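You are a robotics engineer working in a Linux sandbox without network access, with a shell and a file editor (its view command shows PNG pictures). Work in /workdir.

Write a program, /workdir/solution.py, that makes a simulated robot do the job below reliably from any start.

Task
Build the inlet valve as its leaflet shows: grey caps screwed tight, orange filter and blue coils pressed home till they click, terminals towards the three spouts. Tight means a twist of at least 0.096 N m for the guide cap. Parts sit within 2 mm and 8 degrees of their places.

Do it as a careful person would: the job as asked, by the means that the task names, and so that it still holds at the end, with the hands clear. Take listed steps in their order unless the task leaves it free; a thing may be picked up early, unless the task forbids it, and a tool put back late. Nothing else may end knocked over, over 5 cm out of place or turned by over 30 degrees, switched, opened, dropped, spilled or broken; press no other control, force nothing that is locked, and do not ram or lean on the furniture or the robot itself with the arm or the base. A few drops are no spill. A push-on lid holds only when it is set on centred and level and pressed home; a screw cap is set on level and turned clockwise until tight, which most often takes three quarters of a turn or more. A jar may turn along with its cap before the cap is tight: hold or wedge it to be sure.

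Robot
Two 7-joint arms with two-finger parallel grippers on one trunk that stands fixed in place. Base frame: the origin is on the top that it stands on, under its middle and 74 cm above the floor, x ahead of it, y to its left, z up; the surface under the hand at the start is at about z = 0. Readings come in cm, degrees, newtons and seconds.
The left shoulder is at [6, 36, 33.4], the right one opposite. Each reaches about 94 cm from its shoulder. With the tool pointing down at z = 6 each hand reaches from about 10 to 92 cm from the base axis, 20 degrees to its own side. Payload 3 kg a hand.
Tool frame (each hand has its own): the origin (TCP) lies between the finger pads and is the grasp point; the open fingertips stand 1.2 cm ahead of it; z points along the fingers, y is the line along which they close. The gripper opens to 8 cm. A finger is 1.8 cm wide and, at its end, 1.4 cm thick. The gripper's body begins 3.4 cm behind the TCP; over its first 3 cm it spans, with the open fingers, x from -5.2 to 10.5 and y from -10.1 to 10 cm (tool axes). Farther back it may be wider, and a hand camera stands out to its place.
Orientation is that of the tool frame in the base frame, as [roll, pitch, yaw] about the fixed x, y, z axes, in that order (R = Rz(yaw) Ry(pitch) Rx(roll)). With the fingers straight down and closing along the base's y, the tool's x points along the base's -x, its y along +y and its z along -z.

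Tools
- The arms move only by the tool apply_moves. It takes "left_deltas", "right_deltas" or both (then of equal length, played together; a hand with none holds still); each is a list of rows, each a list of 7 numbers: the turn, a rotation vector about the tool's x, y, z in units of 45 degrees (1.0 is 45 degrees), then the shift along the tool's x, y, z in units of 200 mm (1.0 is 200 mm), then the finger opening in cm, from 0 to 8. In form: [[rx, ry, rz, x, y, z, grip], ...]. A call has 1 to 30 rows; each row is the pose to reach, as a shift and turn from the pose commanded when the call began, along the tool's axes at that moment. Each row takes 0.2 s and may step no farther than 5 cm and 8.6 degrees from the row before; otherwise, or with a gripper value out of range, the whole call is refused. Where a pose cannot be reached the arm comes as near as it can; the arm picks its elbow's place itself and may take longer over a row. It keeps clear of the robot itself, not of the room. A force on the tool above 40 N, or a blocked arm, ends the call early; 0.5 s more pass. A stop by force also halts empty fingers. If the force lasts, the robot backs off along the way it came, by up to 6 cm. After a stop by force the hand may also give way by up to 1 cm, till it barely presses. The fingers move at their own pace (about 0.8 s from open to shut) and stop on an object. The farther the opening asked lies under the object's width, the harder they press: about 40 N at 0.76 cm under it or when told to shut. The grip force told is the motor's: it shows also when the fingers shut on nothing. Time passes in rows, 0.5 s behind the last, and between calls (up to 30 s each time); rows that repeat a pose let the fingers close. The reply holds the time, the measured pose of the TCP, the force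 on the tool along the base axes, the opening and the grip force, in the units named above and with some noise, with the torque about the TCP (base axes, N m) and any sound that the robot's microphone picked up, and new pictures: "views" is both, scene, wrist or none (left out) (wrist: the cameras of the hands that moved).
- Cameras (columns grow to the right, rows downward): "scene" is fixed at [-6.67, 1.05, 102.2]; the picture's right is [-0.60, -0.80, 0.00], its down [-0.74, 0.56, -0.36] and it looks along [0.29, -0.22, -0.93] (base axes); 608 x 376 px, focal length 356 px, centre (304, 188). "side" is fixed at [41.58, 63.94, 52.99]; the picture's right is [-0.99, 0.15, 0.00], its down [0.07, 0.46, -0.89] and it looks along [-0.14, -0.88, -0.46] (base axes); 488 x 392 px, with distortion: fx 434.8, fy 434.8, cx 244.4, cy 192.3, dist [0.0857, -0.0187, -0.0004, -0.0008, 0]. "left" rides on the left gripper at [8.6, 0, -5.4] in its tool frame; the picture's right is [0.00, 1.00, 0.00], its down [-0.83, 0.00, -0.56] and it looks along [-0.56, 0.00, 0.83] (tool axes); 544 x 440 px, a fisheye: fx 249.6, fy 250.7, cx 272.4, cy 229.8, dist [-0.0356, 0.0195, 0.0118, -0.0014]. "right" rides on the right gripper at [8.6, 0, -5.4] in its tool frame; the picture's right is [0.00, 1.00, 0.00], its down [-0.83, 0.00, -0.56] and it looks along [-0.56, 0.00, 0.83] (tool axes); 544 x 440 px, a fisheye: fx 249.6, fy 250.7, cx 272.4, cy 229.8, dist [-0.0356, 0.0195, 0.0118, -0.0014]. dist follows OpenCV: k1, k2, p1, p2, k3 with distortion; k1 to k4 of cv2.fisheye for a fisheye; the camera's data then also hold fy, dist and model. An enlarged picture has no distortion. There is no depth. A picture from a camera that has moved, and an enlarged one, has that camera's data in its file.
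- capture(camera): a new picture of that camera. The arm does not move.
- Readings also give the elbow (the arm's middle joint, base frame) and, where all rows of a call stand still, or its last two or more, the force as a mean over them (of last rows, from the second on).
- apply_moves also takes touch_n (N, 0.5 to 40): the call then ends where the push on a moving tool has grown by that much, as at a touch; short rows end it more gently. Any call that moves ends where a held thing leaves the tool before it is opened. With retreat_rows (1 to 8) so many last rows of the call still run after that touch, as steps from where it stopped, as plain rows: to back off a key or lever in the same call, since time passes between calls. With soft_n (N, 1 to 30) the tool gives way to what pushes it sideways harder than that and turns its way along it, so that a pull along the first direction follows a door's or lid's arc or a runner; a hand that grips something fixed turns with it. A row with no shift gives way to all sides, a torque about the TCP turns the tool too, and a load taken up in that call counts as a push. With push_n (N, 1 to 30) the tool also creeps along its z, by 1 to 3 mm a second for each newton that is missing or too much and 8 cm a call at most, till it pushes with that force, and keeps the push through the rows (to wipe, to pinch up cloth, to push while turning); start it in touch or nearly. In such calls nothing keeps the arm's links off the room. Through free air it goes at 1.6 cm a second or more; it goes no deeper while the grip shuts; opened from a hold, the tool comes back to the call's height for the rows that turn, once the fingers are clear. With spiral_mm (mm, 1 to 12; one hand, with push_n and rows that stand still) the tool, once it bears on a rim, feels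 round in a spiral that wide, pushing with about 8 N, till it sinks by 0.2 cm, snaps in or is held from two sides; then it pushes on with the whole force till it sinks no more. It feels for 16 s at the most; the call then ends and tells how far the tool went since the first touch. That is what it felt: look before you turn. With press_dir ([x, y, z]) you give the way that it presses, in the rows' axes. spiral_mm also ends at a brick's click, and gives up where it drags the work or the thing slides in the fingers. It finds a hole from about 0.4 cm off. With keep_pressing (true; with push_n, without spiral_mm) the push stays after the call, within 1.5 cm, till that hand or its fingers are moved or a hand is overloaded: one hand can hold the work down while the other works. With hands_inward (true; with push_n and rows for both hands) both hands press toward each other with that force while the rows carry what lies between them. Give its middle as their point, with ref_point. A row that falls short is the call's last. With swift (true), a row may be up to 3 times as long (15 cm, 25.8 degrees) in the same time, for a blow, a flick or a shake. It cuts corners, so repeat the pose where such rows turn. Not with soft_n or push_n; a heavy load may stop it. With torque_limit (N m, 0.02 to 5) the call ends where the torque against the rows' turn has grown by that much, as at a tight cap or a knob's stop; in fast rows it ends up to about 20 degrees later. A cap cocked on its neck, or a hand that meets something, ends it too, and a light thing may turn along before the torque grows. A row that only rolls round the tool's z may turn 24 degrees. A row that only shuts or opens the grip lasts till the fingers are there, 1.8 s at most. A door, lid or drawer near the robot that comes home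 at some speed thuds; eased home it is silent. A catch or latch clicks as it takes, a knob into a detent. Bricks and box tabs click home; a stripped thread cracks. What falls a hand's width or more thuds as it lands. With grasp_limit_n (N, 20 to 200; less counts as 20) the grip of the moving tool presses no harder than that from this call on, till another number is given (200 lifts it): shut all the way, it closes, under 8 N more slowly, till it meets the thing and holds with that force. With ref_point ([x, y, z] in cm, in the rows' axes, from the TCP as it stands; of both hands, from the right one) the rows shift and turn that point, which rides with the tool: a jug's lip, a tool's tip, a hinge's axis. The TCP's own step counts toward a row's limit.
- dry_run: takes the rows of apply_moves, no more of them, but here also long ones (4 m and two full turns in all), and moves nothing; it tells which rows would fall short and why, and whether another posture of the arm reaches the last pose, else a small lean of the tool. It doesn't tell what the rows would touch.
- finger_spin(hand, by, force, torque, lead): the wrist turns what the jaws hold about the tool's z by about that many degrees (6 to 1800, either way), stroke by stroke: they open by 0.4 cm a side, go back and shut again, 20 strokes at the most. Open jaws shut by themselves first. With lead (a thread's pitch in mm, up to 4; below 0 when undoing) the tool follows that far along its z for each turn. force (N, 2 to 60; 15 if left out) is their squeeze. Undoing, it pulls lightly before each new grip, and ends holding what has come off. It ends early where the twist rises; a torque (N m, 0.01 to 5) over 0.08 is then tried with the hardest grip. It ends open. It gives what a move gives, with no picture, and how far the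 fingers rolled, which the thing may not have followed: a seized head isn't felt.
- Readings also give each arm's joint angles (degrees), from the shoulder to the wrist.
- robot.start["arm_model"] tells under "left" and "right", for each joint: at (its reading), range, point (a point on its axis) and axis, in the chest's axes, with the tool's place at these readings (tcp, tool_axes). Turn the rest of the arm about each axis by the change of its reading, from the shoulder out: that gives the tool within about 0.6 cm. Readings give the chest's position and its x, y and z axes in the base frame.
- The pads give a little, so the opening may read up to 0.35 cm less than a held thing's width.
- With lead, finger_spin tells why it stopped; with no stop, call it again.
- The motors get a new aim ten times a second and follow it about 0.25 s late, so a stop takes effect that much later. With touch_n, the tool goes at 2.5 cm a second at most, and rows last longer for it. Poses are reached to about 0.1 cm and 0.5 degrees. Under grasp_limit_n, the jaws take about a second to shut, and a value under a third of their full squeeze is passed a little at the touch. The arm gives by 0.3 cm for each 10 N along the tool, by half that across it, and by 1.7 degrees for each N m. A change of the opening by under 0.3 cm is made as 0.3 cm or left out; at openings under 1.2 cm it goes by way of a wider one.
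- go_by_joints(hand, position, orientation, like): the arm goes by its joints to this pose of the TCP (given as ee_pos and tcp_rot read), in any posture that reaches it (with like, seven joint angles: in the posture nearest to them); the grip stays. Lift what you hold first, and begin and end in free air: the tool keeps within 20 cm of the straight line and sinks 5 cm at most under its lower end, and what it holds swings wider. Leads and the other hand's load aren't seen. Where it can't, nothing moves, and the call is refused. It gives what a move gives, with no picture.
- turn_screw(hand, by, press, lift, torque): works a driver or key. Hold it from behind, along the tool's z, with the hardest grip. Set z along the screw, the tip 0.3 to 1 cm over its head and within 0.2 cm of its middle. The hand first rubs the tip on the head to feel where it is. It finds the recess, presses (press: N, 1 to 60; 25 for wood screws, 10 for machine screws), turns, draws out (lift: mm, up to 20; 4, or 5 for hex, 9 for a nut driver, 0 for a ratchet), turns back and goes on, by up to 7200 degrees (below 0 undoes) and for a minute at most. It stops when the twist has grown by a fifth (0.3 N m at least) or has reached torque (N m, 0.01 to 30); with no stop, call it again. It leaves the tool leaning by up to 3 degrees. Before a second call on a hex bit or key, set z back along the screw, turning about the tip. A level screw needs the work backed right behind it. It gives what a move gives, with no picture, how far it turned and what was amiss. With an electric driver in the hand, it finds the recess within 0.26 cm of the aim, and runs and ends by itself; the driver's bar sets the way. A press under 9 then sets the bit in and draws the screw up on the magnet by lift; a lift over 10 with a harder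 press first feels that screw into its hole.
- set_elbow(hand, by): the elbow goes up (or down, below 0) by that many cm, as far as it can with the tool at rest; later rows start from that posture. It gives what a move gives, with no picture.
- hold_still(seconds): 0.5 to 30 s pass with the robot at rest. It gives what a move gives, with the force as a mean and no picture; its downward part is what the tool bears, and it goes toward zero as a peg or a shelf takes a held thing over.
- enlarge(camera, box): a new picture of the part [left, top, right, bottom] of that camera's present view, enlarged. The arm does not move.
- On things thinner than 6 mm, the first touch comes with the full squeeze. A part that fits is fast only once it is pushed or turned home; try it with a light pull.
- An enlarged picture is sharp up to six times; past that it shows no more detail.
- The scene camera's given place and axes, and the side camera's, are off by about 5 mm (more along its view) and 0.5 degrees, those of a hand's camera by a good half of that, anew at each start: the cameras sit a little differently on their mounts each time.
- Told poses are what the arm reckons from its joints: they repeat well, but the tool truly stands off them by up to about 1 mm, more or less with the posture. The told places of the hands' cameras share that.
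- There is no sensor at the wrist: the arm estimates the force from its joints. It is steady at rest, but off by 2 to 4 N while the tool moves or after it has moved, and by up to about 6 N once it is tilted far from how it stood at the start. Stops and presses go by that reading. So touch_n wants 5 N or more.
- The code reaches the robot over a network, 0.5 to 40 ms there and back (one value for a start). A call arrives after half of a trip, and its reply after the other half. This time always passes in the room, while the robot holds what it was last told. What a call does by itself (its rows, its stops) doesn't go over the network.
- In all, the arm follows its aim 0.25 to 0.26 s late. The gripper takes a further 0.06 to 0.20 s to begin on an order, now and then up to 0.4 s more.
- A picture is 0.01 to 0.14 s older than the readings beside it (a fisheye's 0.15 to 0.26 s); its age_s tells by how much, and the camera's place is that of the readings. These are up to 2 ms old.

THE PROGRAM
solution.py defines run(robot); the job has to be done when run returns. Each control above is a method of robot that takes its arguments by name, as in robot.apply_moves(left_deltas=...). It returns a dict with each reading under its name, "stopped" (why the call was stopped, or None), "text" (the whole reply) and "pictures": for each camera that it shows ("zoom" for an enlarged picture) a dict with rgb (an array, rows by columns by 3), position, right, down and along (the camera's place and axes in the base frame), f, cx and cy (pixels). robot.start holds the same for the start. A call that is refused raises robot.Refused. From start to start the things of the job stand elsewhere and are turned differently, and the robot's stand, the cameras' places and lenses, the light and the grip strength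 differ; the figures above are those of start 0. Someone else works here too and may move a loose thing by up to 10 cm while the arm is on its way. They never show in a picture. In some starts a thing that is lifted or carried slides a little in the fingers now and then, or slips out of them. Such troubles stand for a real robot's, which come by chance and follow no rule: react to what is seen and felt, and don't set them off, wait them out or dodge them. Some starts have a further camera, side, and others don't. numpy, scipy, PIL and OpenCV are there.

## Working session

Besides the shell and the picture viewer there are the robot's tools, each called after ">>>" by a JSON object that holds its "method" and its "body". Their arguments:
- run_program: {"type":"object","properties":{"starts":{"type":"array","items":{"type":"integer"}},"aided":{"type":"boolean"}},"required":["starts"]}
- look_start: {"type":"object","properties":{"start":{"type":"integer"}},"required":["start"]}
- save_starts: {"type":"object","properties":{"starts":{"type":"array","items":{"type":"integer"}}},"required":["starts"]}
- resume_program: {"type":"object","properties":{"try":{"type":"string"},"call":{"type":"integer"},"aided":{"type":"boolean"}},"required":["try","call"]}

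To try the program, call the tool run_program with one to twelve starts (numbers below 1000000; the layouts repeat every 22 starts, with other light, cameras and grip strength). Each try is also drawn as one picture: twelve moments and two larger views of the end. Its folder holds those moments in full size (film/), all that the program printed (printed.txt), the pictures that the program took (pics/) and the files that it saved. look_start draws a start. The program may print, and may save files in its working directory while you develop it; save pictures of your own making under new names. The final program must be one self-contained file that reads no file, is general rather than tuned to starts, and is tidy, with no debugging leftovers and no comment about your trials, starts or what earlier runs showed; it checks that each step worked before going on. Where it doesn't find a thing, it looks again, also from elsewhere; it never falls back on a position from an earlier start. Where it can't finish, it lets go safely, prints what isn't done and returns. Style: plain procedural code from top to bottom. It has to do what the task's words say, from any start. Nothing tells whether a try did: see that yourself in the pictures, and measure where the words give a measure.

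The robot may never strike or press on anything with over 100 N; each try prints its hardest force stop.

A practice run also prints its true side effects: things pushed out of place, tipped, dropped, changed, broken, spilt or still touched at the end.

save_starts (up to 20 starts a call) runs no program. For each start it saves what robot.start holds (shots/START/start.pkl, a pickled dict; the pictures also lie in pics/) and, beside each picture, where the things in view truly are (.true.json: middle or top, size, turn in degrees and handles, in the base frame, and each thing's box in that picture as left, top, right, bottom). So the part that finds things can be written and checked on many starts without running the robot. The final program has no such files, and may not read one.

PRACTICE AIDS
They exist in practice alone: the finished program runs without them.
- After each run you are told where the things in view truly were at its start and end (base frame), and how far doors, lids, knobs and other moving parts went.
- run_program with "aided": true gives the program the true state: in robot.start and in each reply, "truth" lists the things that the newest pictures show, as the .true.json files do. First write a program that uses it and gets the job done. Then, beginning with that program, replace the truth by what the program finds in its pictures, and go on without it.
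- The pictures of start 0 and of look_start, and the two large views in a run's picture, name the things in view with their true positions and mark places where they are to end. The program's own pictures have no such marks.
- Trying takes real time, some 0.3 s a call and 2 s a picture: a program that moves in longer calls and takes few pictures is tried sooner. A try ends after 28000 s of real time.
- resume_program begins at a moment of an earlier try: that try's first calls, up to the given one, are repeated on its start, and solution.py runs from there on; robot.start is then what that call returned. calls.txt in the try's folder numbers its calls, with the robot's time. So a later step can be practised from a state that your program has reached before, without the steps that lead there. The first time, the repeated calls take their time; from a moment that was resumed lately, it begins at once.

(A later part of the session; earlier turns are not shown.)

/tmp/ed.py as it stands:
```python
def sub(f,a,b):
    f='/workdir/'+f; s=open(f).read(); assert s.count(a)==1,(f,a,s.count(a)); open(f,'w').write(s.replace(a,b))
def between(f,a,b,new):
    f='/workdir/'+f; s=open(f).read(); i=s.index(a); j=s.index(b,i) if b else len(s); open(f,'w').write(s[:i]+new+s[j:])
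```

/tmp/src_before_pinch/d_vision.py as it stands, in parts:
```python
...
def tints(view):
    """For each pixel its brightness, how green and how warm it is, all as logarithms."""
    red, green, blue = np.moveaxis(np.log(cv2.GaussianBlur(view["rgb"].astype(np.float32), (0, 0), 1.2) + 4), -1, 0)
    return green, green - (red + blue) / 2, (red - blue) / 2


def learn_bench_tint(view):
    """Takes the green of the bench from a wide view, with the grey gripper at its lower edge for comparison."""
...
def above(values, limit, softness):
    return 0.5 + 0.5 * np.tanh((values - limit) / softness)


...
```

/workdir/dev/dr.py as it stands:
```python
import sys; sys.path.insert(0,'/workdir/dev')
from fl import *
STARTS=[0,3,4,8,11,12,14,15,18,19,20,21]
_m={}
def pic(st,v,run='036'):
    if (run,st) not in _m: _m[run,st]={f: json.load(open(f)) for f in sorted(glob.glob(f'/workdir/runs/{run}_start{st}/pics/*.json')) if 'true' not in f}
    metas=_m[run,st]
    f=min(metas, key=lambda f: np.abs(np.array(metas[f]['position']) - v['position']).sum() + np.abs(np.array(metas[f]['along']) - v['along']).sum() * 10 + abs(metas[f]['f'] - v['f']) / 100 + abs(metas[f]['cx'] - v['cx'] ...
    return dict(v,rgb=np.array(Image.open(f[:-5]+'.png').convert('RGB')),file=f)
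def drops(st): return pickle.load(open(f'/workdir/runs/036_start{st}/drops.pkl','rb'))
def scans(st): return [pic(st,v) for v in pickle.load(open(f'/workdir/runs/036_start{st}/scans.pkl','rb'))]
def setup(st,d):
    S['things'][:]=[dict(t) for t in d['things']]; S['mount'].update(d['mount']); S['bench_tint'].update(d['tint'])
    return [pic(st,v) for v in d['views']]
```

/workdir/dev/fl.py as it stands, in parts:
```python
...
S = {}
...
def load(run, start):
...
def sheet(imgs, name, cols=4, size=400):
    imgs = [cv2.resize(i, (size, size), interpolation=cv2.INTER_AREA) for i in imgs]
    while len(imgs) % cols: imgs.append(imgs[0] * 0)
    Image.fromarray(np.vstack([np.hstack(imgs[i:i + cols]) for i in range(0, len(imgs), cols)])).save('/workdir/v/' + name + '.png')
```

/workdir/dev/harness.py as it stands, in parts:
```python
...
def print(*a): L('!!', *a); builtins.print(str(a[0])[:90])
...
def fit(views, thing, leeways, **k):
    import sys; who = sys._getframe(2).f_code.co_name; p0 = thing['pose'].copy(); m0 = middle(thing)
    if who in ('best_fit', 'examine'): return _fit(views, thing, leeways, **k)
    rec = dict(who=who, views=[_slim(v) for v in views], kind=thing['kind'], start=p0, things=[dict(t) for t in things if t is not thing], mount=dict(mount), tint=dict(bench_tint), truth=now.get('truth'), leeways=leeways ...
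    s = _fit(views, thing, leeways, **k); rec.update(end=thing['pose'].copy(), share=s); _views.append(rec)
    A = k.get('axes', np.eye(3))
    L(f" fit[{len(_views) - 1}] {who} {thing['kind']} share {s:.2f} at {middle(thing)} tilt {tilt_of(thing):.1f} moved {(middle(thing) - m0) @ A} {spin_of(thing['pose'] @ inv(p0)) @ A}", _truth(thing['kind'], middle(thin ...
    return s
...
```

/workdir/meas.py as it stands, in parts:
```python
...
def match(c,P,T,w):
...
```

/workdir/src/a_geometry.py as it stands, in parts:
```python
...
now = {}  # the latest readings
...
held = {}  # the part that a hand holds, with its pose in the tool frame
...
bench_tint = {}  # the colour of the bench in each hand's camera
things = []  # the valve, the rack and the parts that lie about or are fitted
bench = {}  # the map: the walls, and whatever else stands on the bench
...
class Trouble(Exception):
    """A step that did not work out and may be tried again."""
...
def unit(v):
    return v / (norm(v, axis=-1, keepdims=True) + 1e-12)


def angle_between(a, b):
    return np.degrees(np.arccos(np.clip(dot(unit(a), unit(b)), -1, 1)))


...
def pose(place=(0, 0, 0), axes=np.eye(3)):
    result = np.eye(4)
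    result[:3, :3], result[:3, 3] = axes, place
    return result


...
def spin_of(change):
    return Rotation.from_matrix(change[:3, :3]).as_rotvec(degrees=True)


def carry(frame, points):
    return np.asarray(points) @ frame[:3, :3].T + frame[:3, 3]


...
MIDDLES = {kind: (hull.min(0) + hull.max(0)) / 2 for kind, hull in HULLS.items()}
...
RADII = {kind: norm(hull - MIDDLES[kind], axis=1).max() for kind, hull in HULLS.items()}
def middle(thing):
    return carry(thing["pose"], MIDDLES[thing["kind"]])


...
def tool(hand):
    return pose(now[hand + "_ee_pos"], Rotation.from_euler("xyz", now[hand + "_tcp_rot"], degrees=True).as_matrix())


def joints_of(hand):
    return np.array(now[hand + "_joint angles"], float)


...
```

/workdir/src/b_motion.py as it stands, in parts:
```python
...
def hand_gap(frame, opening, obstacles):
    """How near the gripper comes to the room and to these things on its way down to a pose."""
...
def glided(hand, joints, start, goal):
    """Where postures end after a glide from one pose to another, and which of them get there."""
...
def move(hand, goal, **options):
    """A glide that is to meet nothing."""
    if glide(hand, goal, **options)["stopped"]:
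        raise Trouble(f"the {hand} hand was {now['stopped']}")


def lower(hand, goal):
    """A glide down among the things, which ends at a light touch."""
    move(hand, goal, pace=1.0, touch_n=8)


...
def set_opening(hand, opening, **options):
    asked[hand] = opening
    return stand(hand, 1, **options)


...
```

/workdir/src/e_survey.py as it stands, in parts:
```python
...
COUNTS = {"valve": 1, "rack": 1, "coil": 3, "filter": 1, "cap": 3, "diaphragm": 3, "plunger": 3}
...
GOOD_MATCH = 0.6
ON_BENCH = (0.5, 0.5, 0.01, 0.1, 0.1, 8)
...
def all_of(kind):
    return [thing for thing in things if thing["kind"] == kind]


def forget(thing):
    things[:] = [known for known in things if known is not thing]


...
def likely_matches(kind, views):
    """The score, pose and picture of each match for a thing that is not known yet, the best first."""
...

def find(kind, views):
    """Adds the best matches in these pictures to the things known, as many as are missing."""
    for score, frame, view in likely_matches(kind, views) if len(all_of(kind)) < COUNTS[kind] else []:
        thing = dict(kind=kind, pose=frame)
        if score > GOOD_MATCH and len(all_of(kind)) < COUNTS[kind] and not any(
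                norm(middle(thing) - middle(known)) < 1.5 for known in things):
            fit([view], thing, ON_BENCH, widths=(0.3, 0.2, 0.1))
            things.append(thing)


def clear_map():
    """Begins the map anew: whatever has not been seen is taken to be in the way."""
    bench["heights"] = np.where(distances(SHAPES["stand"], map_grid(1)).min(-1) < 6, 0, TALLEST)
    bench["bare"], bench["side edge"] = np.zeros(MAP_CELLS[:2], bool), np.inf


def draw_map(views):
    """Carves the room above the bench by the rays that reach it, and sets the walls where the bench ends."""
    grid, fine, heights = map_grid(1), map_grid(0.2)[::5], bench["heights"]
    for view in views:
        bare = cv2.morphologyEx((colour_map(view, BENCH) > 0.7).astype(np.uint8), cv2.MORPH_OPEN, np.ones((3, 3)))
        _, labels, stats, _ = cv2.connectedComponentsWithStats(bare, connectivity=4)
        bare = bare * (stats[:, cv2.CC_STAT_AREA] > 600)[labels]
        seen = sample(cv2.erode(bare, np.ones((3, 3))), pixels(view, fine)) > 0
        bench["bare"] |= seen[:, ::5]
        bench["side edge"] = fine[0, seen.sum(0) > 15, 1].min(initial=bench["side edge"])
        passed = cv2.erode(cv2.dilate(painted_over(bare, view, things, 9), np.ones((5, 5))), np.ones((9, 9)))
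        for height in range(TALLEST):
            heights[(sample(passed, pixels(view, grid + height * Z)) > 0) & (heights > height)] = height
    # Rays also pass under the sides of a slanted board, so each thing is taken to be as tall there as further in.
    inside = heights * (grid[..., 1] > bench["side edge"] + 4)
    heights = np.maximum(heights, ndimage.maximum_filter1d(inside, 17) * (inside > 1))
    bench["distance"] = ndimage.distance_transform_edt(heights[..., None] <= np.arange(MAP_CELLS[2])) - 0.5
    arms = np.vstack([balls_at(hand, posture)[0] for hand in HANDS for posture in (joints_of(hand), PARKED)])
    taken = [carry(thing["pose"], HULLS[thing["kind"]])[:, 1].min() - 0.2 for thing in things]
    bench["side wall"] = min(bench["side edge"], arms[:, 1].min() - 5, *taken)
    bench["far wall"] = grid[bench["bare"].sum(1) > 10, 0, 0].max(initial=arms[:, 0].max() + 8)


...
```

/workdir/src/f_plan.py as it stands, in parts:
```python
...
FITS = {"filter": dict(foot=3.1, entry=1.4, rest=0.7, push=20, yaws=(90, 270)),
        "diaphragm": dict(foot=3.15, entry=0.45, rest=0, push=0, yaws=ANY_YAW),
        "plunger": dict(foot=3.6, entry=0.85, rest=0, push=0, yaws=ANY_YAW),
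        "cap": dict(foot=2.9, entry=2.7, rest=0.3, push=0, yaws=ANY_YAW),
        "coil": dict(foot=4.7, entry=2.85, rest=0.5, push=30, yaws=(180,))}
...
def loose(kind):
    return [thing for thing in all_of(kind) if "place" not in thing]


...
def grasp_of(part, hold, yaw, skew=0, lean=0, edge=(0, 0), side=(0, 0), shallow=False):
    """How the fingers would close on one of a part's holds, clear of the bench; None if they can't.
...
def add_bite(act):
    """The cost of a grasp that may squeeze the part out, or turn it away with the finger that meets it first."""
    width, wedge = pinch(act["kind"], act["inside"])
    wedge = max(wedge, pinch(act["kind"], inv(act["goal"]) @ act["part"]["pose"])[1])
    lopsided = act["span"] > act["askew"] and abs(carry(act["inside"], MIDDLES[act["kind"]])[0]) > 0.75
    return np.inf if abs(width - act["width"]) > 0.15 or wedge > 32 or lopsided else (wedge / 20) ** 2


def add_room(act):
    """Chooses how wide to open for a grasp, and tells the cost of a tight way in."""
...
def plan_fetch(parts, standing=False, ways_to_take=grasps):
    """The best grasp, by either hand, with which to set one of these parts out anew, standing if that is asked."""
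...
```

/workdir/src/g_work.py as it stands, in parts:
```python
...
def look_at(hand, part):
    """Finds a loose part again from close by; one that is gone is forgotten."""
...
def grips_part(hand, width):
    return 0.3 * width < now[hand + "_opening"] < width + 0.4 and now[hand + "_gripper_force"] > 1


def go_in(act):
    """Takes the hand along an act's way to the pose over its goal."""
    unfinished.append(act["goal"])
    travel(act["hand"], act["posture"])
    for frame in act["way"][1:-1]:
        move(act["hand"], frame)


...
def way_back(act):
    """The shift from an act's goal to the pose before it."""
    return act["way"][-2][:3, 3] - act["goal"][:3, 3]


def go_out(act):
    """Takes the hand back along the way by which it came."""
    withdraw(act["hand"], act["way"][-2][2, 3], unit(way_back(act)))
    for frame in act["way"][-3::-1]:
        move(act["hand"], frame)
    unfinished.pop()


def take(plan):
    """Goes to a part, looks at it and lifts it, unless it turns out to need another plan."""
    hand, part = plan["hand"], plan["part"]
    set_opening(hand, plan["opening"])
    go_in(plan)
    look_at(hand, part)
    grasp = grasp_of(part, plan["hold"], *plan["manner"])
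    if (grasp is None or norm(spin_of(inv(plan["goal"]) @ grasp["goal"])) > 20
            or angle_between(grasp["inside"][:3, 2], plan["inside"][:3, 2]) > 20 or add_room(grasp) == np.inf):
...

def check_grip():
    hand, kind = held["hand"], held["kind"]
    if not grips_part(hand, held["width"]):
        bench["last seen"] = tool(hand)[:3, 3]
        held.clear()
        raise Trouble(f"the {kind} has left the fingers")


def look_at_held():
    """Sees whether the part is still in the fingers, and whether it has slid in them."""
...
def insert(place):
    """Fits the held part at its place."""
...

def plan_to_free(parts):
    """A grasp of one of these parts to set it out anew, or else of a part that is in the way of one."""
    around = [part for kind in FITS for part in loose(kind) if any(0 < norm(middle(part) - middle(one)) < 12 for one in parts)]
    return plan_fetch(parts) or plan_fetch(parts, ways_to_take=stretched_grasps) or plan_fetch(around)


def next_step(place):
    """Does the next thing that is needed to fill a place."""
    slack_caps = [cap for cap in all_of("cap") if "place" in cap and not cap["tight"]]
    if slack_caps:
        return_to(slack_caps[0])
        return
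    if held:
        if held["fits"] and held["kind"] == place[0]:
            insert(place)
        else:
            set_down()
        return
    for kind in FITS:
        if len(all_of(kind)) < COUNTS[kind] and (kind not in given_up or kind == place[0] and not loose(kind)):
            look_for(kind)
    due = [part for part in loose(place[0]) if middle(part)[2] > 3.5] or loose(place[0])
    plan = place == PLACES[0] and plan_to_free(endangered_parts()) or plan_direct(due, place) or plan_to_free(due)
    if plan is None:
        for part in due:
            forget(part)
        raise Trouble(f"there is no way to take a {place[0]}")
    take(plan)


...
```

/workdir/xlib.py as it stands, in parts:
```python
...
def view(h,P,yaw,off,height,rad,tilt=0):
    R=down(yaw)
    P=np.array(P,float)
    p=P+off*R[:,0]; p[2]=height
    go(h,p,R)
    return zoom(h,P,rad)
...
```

View /workdir/v/a.png

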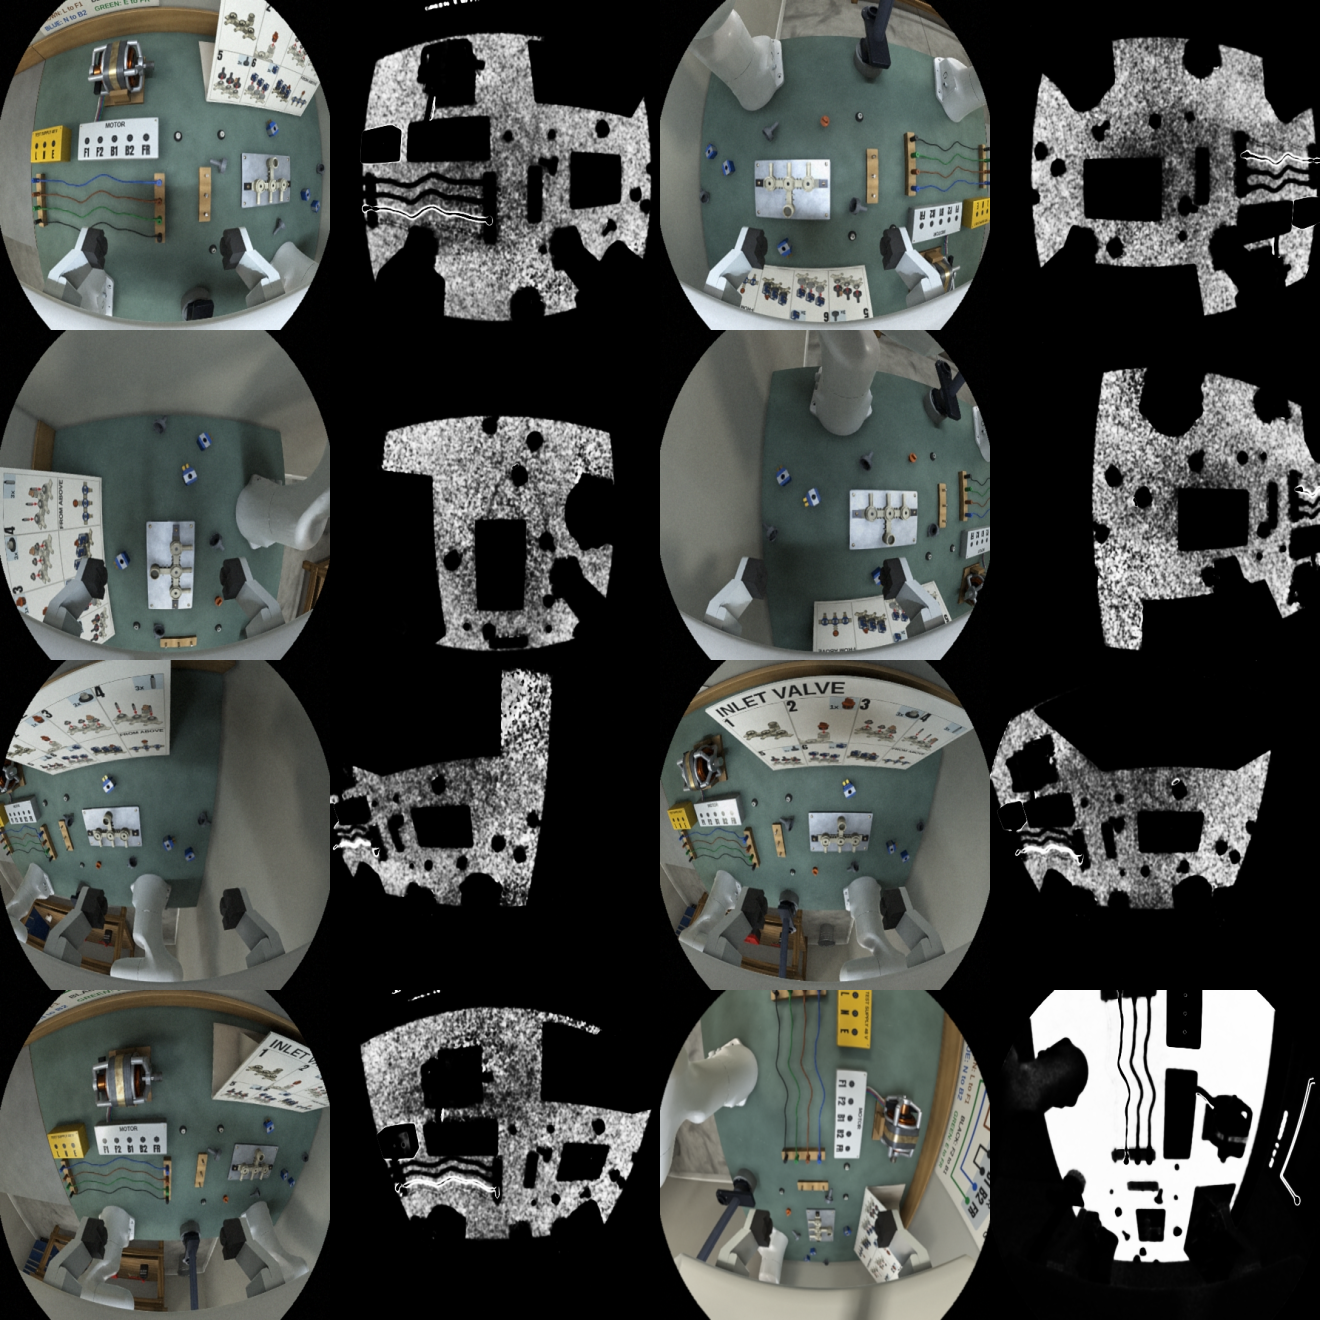

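```bash
cd /workdir; cat > dev/tints.py <<'E'
import sys; sys.path.insert(0,'/workdir/dev')
from dr import *
import glob
for d in sorted(glob.glob('/workdir/runs/03[58]_start*/stock.pkl')):
    run,n=d.split('/')[3].split('_start'); n=int(n)
    a,b=pickle.load(open(d,'rb'))
    for h in ('right','left'):
        vs=[v for v in b['views'] if v['hand']==h]
        if not vs: continue
        w=pic(n,vs[0],run)
        bright,green,warm=S['tints'](w); r,c=bright.shape
        g=np.s_[r-25:r-5,c//2-50:c//2+50]
        t=b['tint'][h]
        # true bench: bare cells of the map
        print(run,n,h[0],'grip %.3f %.3f'%(np.median(green[g]),np.median(warm[g])),'tint %.3f %.3f'%t, 'mode %.3f'%( (lambda H: H[1][H[0].argmax()]+0.005)(np.histogram(green[(green>np.median(green[g])+0.0)&(bright>3.4)&(np.abs(warm-np.median(warm[g]))<0.2)],np.arange(0,0.3,0.01)))), 'sd %.3f'%np.std(green[(np.abs(green-t[0])<0.08)&(np.abs(warm-t[1])<0.08)]))
E
python dev/tints.py
```

```text
035 0 r grip 0.007 0.030 tint 0.119 -0.021 mode 0.125 sd 0.026
035 0 l grip 0.032 0.042 tint 0.120 -0.040 mode 0.035 sd 0.027
035 1 r grip 0.024 0.115 tint 0.116 0.045 mode 0.115 sd 0.023
035 1 l grip 0.010 0.056 tint 0.119 0.018 mode 0.015 sd 0.023
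035 10 r grip -0.041 -0.008 tint 0.071 -0.044 mode 0.075 sd 0.029
035 10 l grip 0.015 0.041 tint 0.131 -0.007 mode 0.025 sd 0.020
035 13 r grip 0.010 0.003 tint 0.121 -0.042 mode 0.045 sd 0.023
035 13 l grip 0.009 0.008 tint 0.124 -0.050 mode 0.125 sd 0.023
035 16 r grip -0.019 0.072 tint 0.090 0.041 mode 0.095 sd 0.026
035 16 l grip -0.003 0.017 tint 0.102 -0.020 mode 0.005 sd 0.023
035 17 r grip 0.006 0.044 tint 0.113 -0.012 mode 0.115 sd 0.025
035 17 l grip 0.026 0.064 tint 0.118 -0.007 mode 0.035 sd 0.026
035 2 r grip -0.011 0.051 tint 0.097 0.020 mode 0.015 sd 0.027
035 2 l grip -0.010 0.057 tint 0.098 0.026 mode 0.095 sd 0.025
035 3 r grip -0.009 0.027 tint 0.105 -0.011 mode 0.105 sd 0.025
035 3 l grip -0.009 0.033 tint 0.107 -0.004 mode 0.105 sd 0.025
035 5 r grip -0.010 0.058 tint 0.097 0.009 mode 0.095 sd 0.023
035 5 l grip 0.021 0.054 tint 0.110 -0.025 mode 0.115 sd 0.025
035 6 r grip 0.013 0.030 tint 0.124 -0.009 mode 0.125 sd 0.027
035 6 l grip 0.001 0.038 tint 0.115 -0.011 mode 0.015 sd 0.023
035 7 r grip 0.011 -0.002 tint 0.123 -0.041 mode 0.125 sd 0.025
035 7 l grip 0.005 0.053 tint 0.118 0.006 mode 0.015 sd 0.020
035 9 r grip -0.028 0.025 tint 0.079 0.059 mode 0.075 sd 0.034
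035 9 l grip 0.010 0.028 tint 0.093 0.004 mode 0.015 sd 0.036
038 0 r grip 0.007 0.030 tint 0.119 -0.021 mode 0.125 sd 0.026
038 0 l grip 0.032 0.041 tint 0.121 -0.040 mode 0.035 sd 0.027
038 11 r grip 0.027 0.039 tint 0.139 0.006 mode 0.135 sd 0.021
038 11 l grip 0.033 0.068 tint 0.138 -0.003 mode 0.045 sd 0.025
038 12 r grip 0.012 -0.006 tint 0.129 -0.059 mode 0.135 sd 0.023
038 12 l grip 0.007 0.052 tint 0.109 -0.030 mode 0.115 sd 0.025
038 14 r grip 0.023 -0.006 tint 0.130 -0.084 mode 0.135 sd 0.017
038 14 l grip 0.007 0.000 tint 0.116 -0.072 mode 0.115 sd 0.020
038 15 r grip 0.023 0.054 tint 0.133 0.018 mode 0.135 sd 0.023
038 15 l grip 0.021 0.059 tint 0.137 0.011 mode 0.025 sd 0.021
038 18 r grip -0.013 -0.033 tint 0.094 -0.093 mode 0.015 sd 0.024
038 18 l grip -0.011 -0.034 tint 0.101 -0.091 mode 0.105 sd 0.021
038 19 r grip 0.096 -0.059 tint 0.174 -0.040 mode 0.125 sd 0.013
038 19 l grip 0.038 0.052 tint 0.125 -0.037 mode 0.125 sd 0.025
038 20 r grip 0.021 0.031 tint 0.132 -0.015 mode 0.125 sd 0.026
038 20 l grip 0.022 0.039 tint 0.123 -0.016 mode 0.035 sd 0.027
038 21 r grip 0.001 0.067 tint 0.103 0.022 mode 0.025 sd 0.030
038 21 l grip 0.006 0.070 tint 0.111 0.034 mode 0.115 sd 0.024
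038 3 r grip -0.009 0.028 tint 0.105 -0.011 mode 0.105 sd 0.025
038 3 l grip -0.009 0.033 tint 0.107 -0.004 mode 0.105 sd 0.025
038 4 r grip -0.001 0.032 tint 0.100 -0.003 mode 0.025 sd 0.030
038 4 l grip 0.001 0.051 tint 0.101 0.020 mode 0.105 sd 0.028
038 8 r grip 0.019 0.020 tint 0.133 -0.023 mode 0.135 sd 0.023
038 8 l grip 0.039 0.031 tint 0.133 -0.032 mode 0.135 sd 0.020
```

```bash
cd /workdir; cat > /tmp/ed1.py <<'E'
exec(open('/workdir/dev/ed.py').read())
between('src/d_vision.py','def learn_bench_tint(view):','def above(values', '''def learn_bench_tint(view):
    """Takes the tint of the bench from a wide view: it is the greenest of the common ones."""
    bright, green, warm = tints(view)
    green = np.where(bright > 3.4, green, -1)
    levels = np.arange(-0.1, 0.3, 0.005)
    shares = np.array([np.mean(np.abs(green - level) < 0.025) for level in levels])
    common = (shares == ndimage.maximum_filter1d(shares, 13)) & (shares > 0.15 * shares.max())
    chosen = np.abs(green - levels[common].max()) < 0.04
    bench_tint[view["hand"]] = np.median(green[chosen]), np.median(warm[chosen])


''')
E
cat dev/ed.py; python /tmp/ed1.py; sed -n 1,25p src/d_vision.py
cat > dev/tints.py <<'E'
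import sys; sys.path.insert(0,'/workdir/dev')
from dr import *
import glob
for d in sorted(glob.glob('/workdir/runs/03[58]_start*/stock.pkl')):
    run,n=d.split('/')[3].split('_start'); n=int(n)
    a,b=pickle.load(open(d,'rb')); out=[]
    for h in ('right','left'):
        vs=[v for v in b['views'] if v['hand']==h]; T=[]
        for v in vs:
            S['learn_bench_tint'](pic(n,v,run)); T.append(S['bench_tint'][h])
        if T: T=np.array(T)-b['tint'][h]; out.append('%s first %.3f %.3f max %.3f %.3f'%(h[0],*T[0],*np.abs(T).max(0)))
    print(run,n,*out)
for h in ('left','right'):
    T=[]
    for n in range(40):
        f=glob.glob(f'/workdir/shots/{n}/pics/*_{h}.png')[0]
        S['learn_bench_tint'](dict(rgb=np.array(Image.open(f).convert('RGB')),hand=h)); T.append(S['bench_tint'][h][0])
    print(np.round(T,2))
E
python dev/tints.py
```

```text
def sub(f,a,b):
    f='/workdir/'+f; s=open(f).read(); assert s.count(a)==1,(f,a,s.count(a)); open(f,'w').write(s.replace(a,b))
def between(f,a,b,new):
    f='/workdir/'+f; s=open(f).read(); i=s.index(a); j=s.index(b,i) if b else len(s); open(f,'w').write(s[:i]+new+s[j:])


# ---------------------------------------------------------------- colours and edges

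def tints(view):
    """For each pixel its brightness, how green and how warm it is, all as logarithms."""
    red, green, blue = np.moveaxis(np.log(cv2.GaussianBlur(view["rgb"].astype(np.float32), (0, 0), 1.2) + 4), -1, 0)
    return green, green - (red + blue) / 2, (red - blue) / 2


def learn_bench_tint(view):
    """Takes the tint of the bench from a wide view: it is the greenest of the common ones."""
    bright, green, warm = tints(view)
    green = np.where(bright > 3.4, green, -1)
    levels = np.arange(-0.1, 0.3, 0.005)
    shares = np.array([np.mean(np.abs(green - level) < 0.025) for level in levels])
    common = (shares == ndimage.maximum_filter1d(shares, 13)) & (shares > 0.15 * shares.max())
    chosen = np.abs(green - levels[common].max()) < 0.04
    bench_tint[view["hand"]] = np.median(green[chosen]), np.median(warm[chosen])


def above(values, limit, softness):
    return 0.5 + 0.5 * np.tanh((values - limit) / softness)


035 0 r first 0.000 -0.001 max 0.008 0.015 l first -0.002 0.005 max 0.002 0.005
035 1 r first -0.001 0.001 max 0.005 0.022 l first 0.000 -0.000 max 0.002 0.009
035 10 r first -0.000 0.000 max 0.006 0.009 l first -0.000 0.000 max 0.003 0.001
035 13 r first -0.000 0.000 max 0.075 0.096 l first 0.001 -0.002 max 0.004 0.011
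035 16 r first -0.000 0.000 max 0.004 0.019 l first -0.000 0.001 max 0.001 0.005
035 17 r first 0.000 -0.000 max 0.008 0.012 l first -0.001 0.002 max 0.001 0.002
035 2 r first 0.000 0.000 max 0.003 0.014 l first -0.000 0.000 max 0.001 0.007
035 3 r first 0.000 0.000 max 0.005 0.010 l first 0.000 -0.000 max 0.002 0.002
035 5 r first -0.000 0.000 max 0.006 0.014 l first -0.001 0.002 max 0.001 0.002
035 6 r first 0.000 -0.000 max 0.002 0.023 l first 0.000 -0.000 max 0.002 0.014
035 7 r first 0.000 -0.000 max 0.004 0.020 l first -0.000 0.000 max 0.001 0.007
035 9 r first -0.000 0.001 max 0.008 0.059 l first -0.002 0.016 max 0.002 0.016
038 0 r first 0.000 -0.001 max 0.007 0.016 l first -0.001 0.005 max 0.001 0.005
038 11 r first 0.000 -0.000 max 0.009 0.014 l first -0.001 0.002 max 0.001 0.002
038 12 r first 0.000 -0.001 max 0.006 0.013 l first -0.002 0.003 max 0.002 0.003
038 14 r first 0.000 -0.001 max 0.004 0.015 l first -0.000 -0.000 max 0.002 0.007
038 15 r first -0.000 0.000 max 0.004 0.009 l first -0.000 0.000 max 0.002 0.002
038 18 r first -0.000 0.000 max 0.005 0.028 l first 0.000 -0.000 max 0.001 0.012
038 19 r first -0.051 -0.023 max 0.056 0.037 l first -0.001 0.003 max 0.001 0.003
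038 20 r first 0.000 -0.000 max 0.009 0.016 l first -0.001 0.003 max 0.001 0.003
038 21 r first -0.000 0.000 max 0.002 0.027 l first -0.000 0.001 max 0.002 0.012
038 3 r first 0.000 0.000 max 0.006 0.010 l first 0.000 -0.000 max 0.002 0.001
038 4 r first 0.000 0.000 max 0.007 0.023 l first -0.000 0.000 max 0.003 0.004
038 8 r first 0.000 0.000 max 0.005 0.015 l first -0.001 0.001 max 0.003 0.006
[0.11 0.11 0.09 0.1  0.1  0.1  0.11 0.11 0.13 0.09 0.13 0.13 0.1  0.12 0.11 0.13 0.1  0.11 0.1  0.12 0.12 0.11 0.12 0.1  0.11 0.11 0.1  0.14 0.15 0.1  0.14 0.11 0.1  0.1  0.11 0.1  0.14 0.1  0.1
 0.13]
[0.11 0.12 0.1  0.1  0.1  0.01 0.13 0.12 0.13 0.08 0.07 0.05 0.13 0.12 0.13 0.13 0.09 0.11 0.09 0.12 0.13 0.1  0.11 0.12 0.11 0.14 0.1  0.04 0.14 0.12 0.15 0.12 0.1  0.04 0.11 0.09 0.13 0.09 0.11
 0.12]
```

```bash
cd /workdir; sed -i 's/(shares > 0.15 \* shares.max())/(shares > 0.08 * shares.max())/' src/d_vision.py; python dev/tints.py | awk '{ if ($8>0.012 || NF>20 || NF<5) print }'
```

```text
035 13 r first -0.000 0.000 max 0.075 0.096 l first 0.001 -0.002 max 0.004 0.011
038 19 r first -0.051 -0.023 max 0.056 0.037 l first -0.001 0.003 max 0.001 0.003
[0.11 0.11 0.09 0.1  0.1  0.1  0.11 0.11 0.13 0.09 0.13 0.13 0.1  0.12 0.11 0.13 0.1  0.11 0.1  0.12 0.12 0.11 0.12 0.1  0.11 0.11 0.1  0.14 0.15 0.1  0.14 0.11 0.1  0.1  0.11 0.1  0.14 0.1  0.1
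 0.13]
[0.11 0.12 0.1  0.1  0.1  0.01 0.13 0.12 0.13 0.08 0.07 0.13 0.13 0.12 0.13 0.13 0.09 0.11 0.09 0.12 0.13 0.1  0.11 0.12 0.11 0.14 0.1  0.04 0.14 0.12 0.15 0.12 0.1  0.04 0.11 0.09 0.13 0.09 0.11
 0.12]
```

```bash
cd /workdir; cat > /tmp/t.py <<'E'
import sys; sys.path.insert(0,'/workdir/dev')
from dr import *
a,b=pickle.load(open(f'/workdir/runs/035_start13/stock.pkl','rb')); ims=[]
for v in b['views']:
    w=pic(13,v,'035'); S['learn_bench_tint'](w); print(v['hand'],np.round(v['position']),S['bench_tint'][v['hand']])
    if S['bench_tint'][v['hand']][0]<0.08: ims.append(w['rgb'])
for n in (5,27,33): ims.append(np.array(Image.open(glob.glob(f'/workdir/shots/{n}/pics/*_right.png')[0]).convert('RGB')))
sheet(ims,'a',4,300)
E
python /tmp/t.py
```

```text
left [34. 10. 42.] (np.float32(0.12415433), np.float32(-0.051949143))
left [ 29. -14.  42.] (np.float32(0.12379265), np.float32(-0.05593586))
right [ 34. -38.  42.] (np.float32(0.12095499), np.float32(-0.041665077))
right [ 29. -42.  42.] (np.float32(0.12173247), np.float32(-0.042310953))
right [ 63. -44.  45.] (np.float32(0.045864105), np.float32(0.05412221))
right [ 63. -18.  45.] (np.float32(0.11871123), np.float32(-0.033733368))
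right [63. 12. 45.] (np.float32(0.12201333), np.float32(-0.01248908))
left [34. 39. 45.] (np.float32(0.12722492), np.float32(-0.0391227))
```

View /workdir/v/a.png

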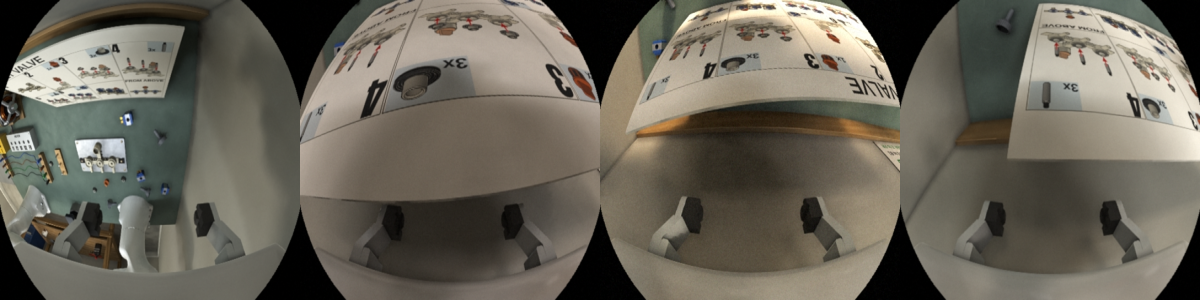

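```bash
cd /workdir; sed -i 's/np.abs(green - level) < 0.025/np.abs(green - level) < 0.015/; s/maximum_filter1d(shares, 13)/maximum_filter1d(shares, 9)/' src/d_vision.py; python dev/tints.py | awk '{ if ($8>0.012 || NF>20 || NF<5) print }'
```

```text
038 19 r first -0.051 -0.024 max 0.055 0.037 l first -0.001 0.003 max 0.001 0.003
[0.11 0.11 0.09 0.1  0.1  0.1  0.11 0.11 0.13 0.09 0.13 0.13 0.1  0.12 0.12 0.13 0.1  0.11 0.1  0.12 0.12 0.11 0.12 0.1  0.11 0.11 0.11 0.14 0.15 0.1  0.14 0.11 0.1  0.1  0.11 0.1  0.14 0.1  0.1
 0.13]
[0.11 0.12 0.1  0.1  0.1  0.01 0.13 0.12 0.13 0.08 0.07 0.13 0.13 0.12 0.13 0.13 0.09 0.11 0.09 0.12 0.13 0.11 0.11 0.12 0.11 0.14 0.1  0.12 0.14 0.12 0.15 0.12 0.1  0.11 0.11 0.09 0.13 0.09 0.11
 0.12]
```

```bash
cd /workdir; cat > /tmp/ed2.py <<'E'
exec(open('/workdir/dev/ed.py').read())
sub('src/e_survey.py','''        bench["side edge"] = fine[0, seen.sum(0) > 15, 1].min(initial=bench["side edge"])
''','''        near = fine[0, :, 1] > view["told"][1, 3] - 40
        bench["side edge"] = fine[0, near & (seen.sum(0) > 15), 1].min(initial=bench["side edge"])
''')
between('src/e_survey.py','def find(kind, views):','def clear_map','''def find(kind, views):
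    """Adds the best matches in these pictures to the things known, as many as are missing."""
    found = []
    for score, frame, view in likely_matches(kind, views) if len(all_of(kind)) < COUNTS[kind] else []:
        if score > GOOD_MATCH:
            thing = dict(kind=kind, pose=frame)
            share = fit([view], thing, ON_BENCH, widths=(0.3, 0.2, 0.1))
            found.append((score + share * (kind not in FITS), thing))
    for _, thing in sorted(found, key=lambda match: -match[0]):
        if len(all_of(kind)) < COUNTS[kind] and not any(norm(middle(thing) - middle(known)) < 1.5 for known in things):
            things.append(thing)


''')
between('src/g_work.py','def take(plan):','def check_grip','''def adapted(plan, earlier):
    """A planned grasp, now that its part is seen in another pose than earlier: made anew, or else kept as it was.

    None if neither will do.
    """
    hand, part, goal = plan["hand"], plan["part"], plan["goal"]
    anew = grasp_of(part, plan["hold"], *plan["manner"])
    if anew is None or norm(spin_of(inv(goal) @ anew["goal"])) > 20 or angle_between(
            anew["inside"][:3, 2], plan["inside"][:3, 2]) > 20:
        return None
    over = pose(way_back(plan)) @ anew["goal"]
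    joints, good = glided(hand, joints_of(hand)[None], tool(hand), over)
    if good[0] and glided(hand, joints, over, anew["goal"])[1][0] and add_room(anew) < np.inf:
        return anew
    slide = goal[:3, :3].T @ (middle(part) - carry(earlier, MIDDLES[part["kind"]]))
    kept = dict(plan, inside=pose(slide * (1, 0, 1)) @ plan["inside"], span=plan["span"] + 2 * abs(slide[1]), fits=False)
    return kept if norm(slide) < 0.6 and add_bite(dict(kept, askew=kept["span"])) + add_room(kept) < np.inf else None


def take(plan):
    """Goes to a part, looks at it and lifts it, unless it turns out to need another plan."""
    hand, part, earlier = plan["hand"], plan["part"], plan["part"]["pose"]
    set_opening(hand, plan["opening"])
    go_in(plan)
    look_at(hand, part)
    grasp = adapted(plan, earlier)
    if grasp is None:
        return
    goal = grasp["goal"]
    if grasp["opening"] != plan["opening"]:
        set_opening(hand, grasp["opening"])
    move(hand, pose(way_back(plan)) @ goal)
    lower(hand, pose(3 * unit(way_back(plan))) @ goal)
    lower(hand, goal)
    set_opening(hand, 0.0, grasp_limit_n=20 if part["kind"] == "diaphragm" else 200)
    fits = plan["fits"] and grasp["fits"]
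    if not fits and grasp["width"] + 0.3 < now[hand + "_opening"] < min(2 * RADII[part["kind"]], grasp["opening"] - 0.3):
        inside = inv(goal) @ part["pose"]
        grasp.update(width=now[hand + "_opening"], inside=pose(-carry(inside, MIDDLES[part["kind"]]) * Y) @ inside)
    if not grips_part(hand, grasp["width"]):
        set_opening(hand, grasp["opening"])
        raise Trouble(f"the fingers did not close on the {part['kind']}")
    missed = (inv(tool(hand)) @ goal)[:3, 3] * (1, 0, 1)
    held.update(hand=hand, kind=part["kind"], width=grasp["width"], inside=pose(missed) @ grasp["inside"],
                fits=fits, misses=0, moves=part.get("moves", 0) + 1)
    forget(part)
    go_out(plan)
    look_at_held()


''')
between('src/g_work.py','def plan_to_free(parts):','def next_step','''def plan_any_fetch(parts):
    return plan_fetch(parts) or plan_fetch(parts, ways_to_take=stretched_grasps)


def plan_to_free(parts):
    """A grasp of one of these parts to set it out anew, or else of a part that is in the way of one."""
    plan, known = plan_any_fetch(parts), list(things)
    for part in parts if plan is None else []:
        around = [near for kind in FITS for near in loose(kind) if 0 < norm(middle(near) - middle(part)) < 14]
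        for near in around:
            forget(near)
        alone = around and plan_any_fetch([part])
        things[:] = known
        plan = plan or alone and plan_any_fetch([near for near in around if hand_gap(alone["goal"], alone["opening"], [near]) < 0.3])
    return plan or None


''')
E
python /tmp/ed2.py; ./mk.sh dev/harness.py; python dev/names.py | tail -2; cat dev/x5.py dev/e2.py dev/hardlist.py; grep -n "RADII\|HALVES" src/a_geometry.py
```

```text
undefined set()
unused []


# ---- skip the survey: begin from a saved stock (dev only)
def _from_stock(r):
    global robot
    robot = r; now.update(r.start, settled=True)
    for hand in HANDS:
        asked[hand], mount[hand] = 8.0, np.eye(4); lenses[hand] = view_of(r.start["pictures"][hand], hand)
    true = np.array([t['centre'][:2] for t in r.start['truth'] if _KIND.get(t['name']) in ('coil', 'cap', 'diaphragm')])
    def miss(n):
        a, b = pickle.load(open(f'/workdir/dev/stock{n}.pkl', 'rb'))
        return cdist(true, [middle(t)[:2] for t in a]).min(1).mean()
    n = min(range(22), key=miss); a, b = pickle.load(open(f'/workdir/dev/stock{n}.pkl', 'rb')); L('LAYOUT', n, miss(n))
    things[:] = [dict(t, propped=t['kind'] == 'plunger') for t in a]; bench.update(b); mount.update(b['mount']); bench_tint.update(b['tint']); usable[:] = b['usable']
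    bench['views'] = []; bench['survey'] = []; bench['BUILT'] = 1
    for hand in HANDS: rise(hand, 38)
    draw_map([])
def _run(r):
    _from_stock(r); experiment()
def _true_part(kind, near):
    wide_view(usable[0]); command('capture', camera='scene')
    c = [t for t in now['truth'] if _KIND.get(t['name']) == kind and not any(norm(np.array(t['centre']) - middle(k)) < 1.2 for k in all_of(kind))]
    if not c: L('!! no truth'); return None
    t = min(c, key=lambda t: norm(np.array(t['centre']) - near)); L('!! truth', t['centre'], t['tilt'], t['yaw'])
    A = turn(Z, t['yaw'] + (270 if kind == 'coil' else 0)) @ turn(Y, 110.5 if kind == 'cap' and t['tilt'] > 100 else t['tilt'])
    things.append(dict(kind=kind, pose=resting(kind, A, t['centre']))); return things[-1]
def experiment():
    hard = [p for k in FITS for p in loose(k) if k != 'plunger' and (norm(middle(p)[:2] - (6, -36)) < 17 or middle(p)[1] < bench['side wall'] + 8)]
    for part in hard:
        for _ in range(5):
            kind, at = part['kind'], middle(part)
            plan = plan_fetch([part]) or plan_fetch([part], ways_to_take=stretched_grasps)
            if not plan: L('!! NO PLAN', kind, at); break
            if plan['cost'] < 8 and _ == 0: break
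            worked(take, plan)
            if held and (worked(set_down) or held and worked(set_down)): L('!! MOVED'); break
            if held: return
            if not any(t is part for t in things):
                part = _true_part(kind, at)
                if part is None: break
    clear_hands()
import sys; sys.path.insert(0,'/workdir/dev')
from mock import *
def show(a):
    if not a: return 'NONE'
    m=a['manner']; return f"{a['hand'][0].upper()} c{a['cost']:.1f} h{a['hold']} s{m[1]} l{m[2]} {m[3:]} w{pinch(a['kind'],inv(a['goal'])@a['part']['pose'])[1]:.0f}/{pinch(a['kind'],a['inside'])[1]:.0f}".replace('(0, 0)','-').replace(', ',' ').replace('False','')
if __name__=='__main__':
  for n in sys.argv[1:]:
    start(n); usable[:]=bench['usable']
    for p in [p for k in FITS for p in loose(k) if k!='plunger']:
        m=middle(p); d=m[:2]-(6,-36)
        if norm(d)>18 and m[1]>bench['side wall']+9: continue
        t0=time.process_time(); first=plan_fetch([p]); t1=time.process_time()
        if first and first['cost']<10: continue
        ax=p['pose'][:3,2] if tilt_of(p)>20 else p['pose'][:3,0]
        s=plan_fetch([p],ways_to_take=stretched_grasps) if not first else None
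        print(n,f"{p['kind'][:4]}({m[0]:.1f},{m[1]:.1f}) r{norm(d):.1f} rel{(heading(ax)-heading(d)+180)%360-180:.0f}",show(first) if first else 'STR '+show(s),f'{t1-t0:.0f}s {time.process_time()-t1:.0f}s',flush=True)
223:HALVES = {kind: np.ptp(hull, axis=0) / 2 for kind, hull in HULLS.items()}
224:RADII = {kind: norm(hull - MIDDLES[kind], axis=1).max() for kind, hull in HULLS.items()}
```

```bash
cd /workdir; nproc; free -g | head -2; cat dev/x4.py; for s in 0 3 4 8 11 12 14 15 18 19 20 21; do echo $s $(grep -c "^SLIP" runs/038_start$s/log.txt) $(tail -1 runs/038_start$s/printed.txt | cut -c1-80) $(grep "^END" runs/038_start$s/log.txt | cut -c1-40); done
```

```text
2
               total        used        free      shared  buff/cache   available
Mem:               3           0           3           0           0           3


# ---- forced slips in the real flow (dev only)
_ODDS = dict(filter=0.4, diaphragm=0.4, plunger=0.65, cap=0.6, coil=0.3)
_LAST = 8; _REAL = 2900
_arm = {}; _rng = []
MOST_TROUBLES = 22
_take4 = take
def take(plan):
    if not _rng: _rng.append(np.random.default_rng(int(abs(middle(all_of('coil')[0])[0] * 1e5))))
    key = next_place()
    if plan['kind'] == key[0] and key not in _arm:
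        _arm[key] = True; _arm['count'] = int(_rng[0].integers(2, 10)) if _rng[0].random() < _ODDS[key[0]] else 0
    _take4(plan)
_command4 = command
def command(name, **k):
    h = held.get('hand')
    moving = h and (name == 'go_by_joints' and k['hand'] == h or name == 'apply_moves' and np.abs(np.array(k.get(h + '_deltas', [[0] * 7]))[:, :6]).max() > 0.02)
    if moving and _arm.get('count'):
        _arm['count'] -= 1
        if not _arm['count']:
            L('SLIP', held['kind'], carry(tool(h) @ held['inside'], MIDDLES[held['kind']]))
            set_opening(h, held['width'] + 1.5); r = set_opening(h, 0.0); r['stopped'] = now['stopped'] = 'stopped: the held thing left the tool'
            return r
    return _command4(name, **k)
def build():
    troubles = 0
    for _ in range(MOST_STEPS):
        place = next_place()
        if place is None or PLACES.index(place) >= _LAST or troubles > MOST_TROUBLES or time.time() - _t0 > _REAL: return
        troubles += not worked(next_step, place)
0 2 Not done: cap, cap, coil, coil, coil END 928s real 2031 cpu 213 rss 254 {'com
3 2 Not done: diaphragm, plunger, plunger, plunger, cap, cap, cap, coil, coil, coil END 777s real 3062 cpu 802 rss 279 {'com
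4 2 Not done: plunger, cap, cap, cap, coil, coil, coil END 988s real 2938 cpu 526 rss 240 {'com
8 5 Not done: plunger, cap, cap, cap, coil, coil, coil END 1401s real 3155 cpu 480 rss 271 {'co
11 3 Not done: cap, cap, coil, coil, coil END 1402s real 2957 cpu 431 rss 270 {'co
12 4 Not done: cap, cap, coil, coil, coil END 962s real 1957 cpu 156 rss 245 {'com
14 3 Not done: plunger, cap, cap, cap, coil, coil, coil END 1349s real 2987 cpu 417 rss 264 {'co
15 5 Not done: plunger, cap, cap, cap, coil, coil, coil END 1262s real 3018 cpu 450 rss 270 {'co
18 1 Not done: cap, cap, coil, coil, coil END 940s real 1895 cpu 193 rss 256 {'com
19 1 Not done: plunger, plunger, plunger, cap, cap, cap, coil, coil, coil END 1235s real 3067 cpu 633 rss 267 {'co
20 1 Not done: diaphragm, plunger, plunger, plunger, cap, cap, cap, coil, coil, coil END 1159s real 2942 cpu 570 rss 269 {'co
21 1 Not done: diaphragm, diaphragm, diaphragm, plunger, plunger, plunger, cap, cap, END 1266s real 2978 cpu 584 rss 257 {'co
```

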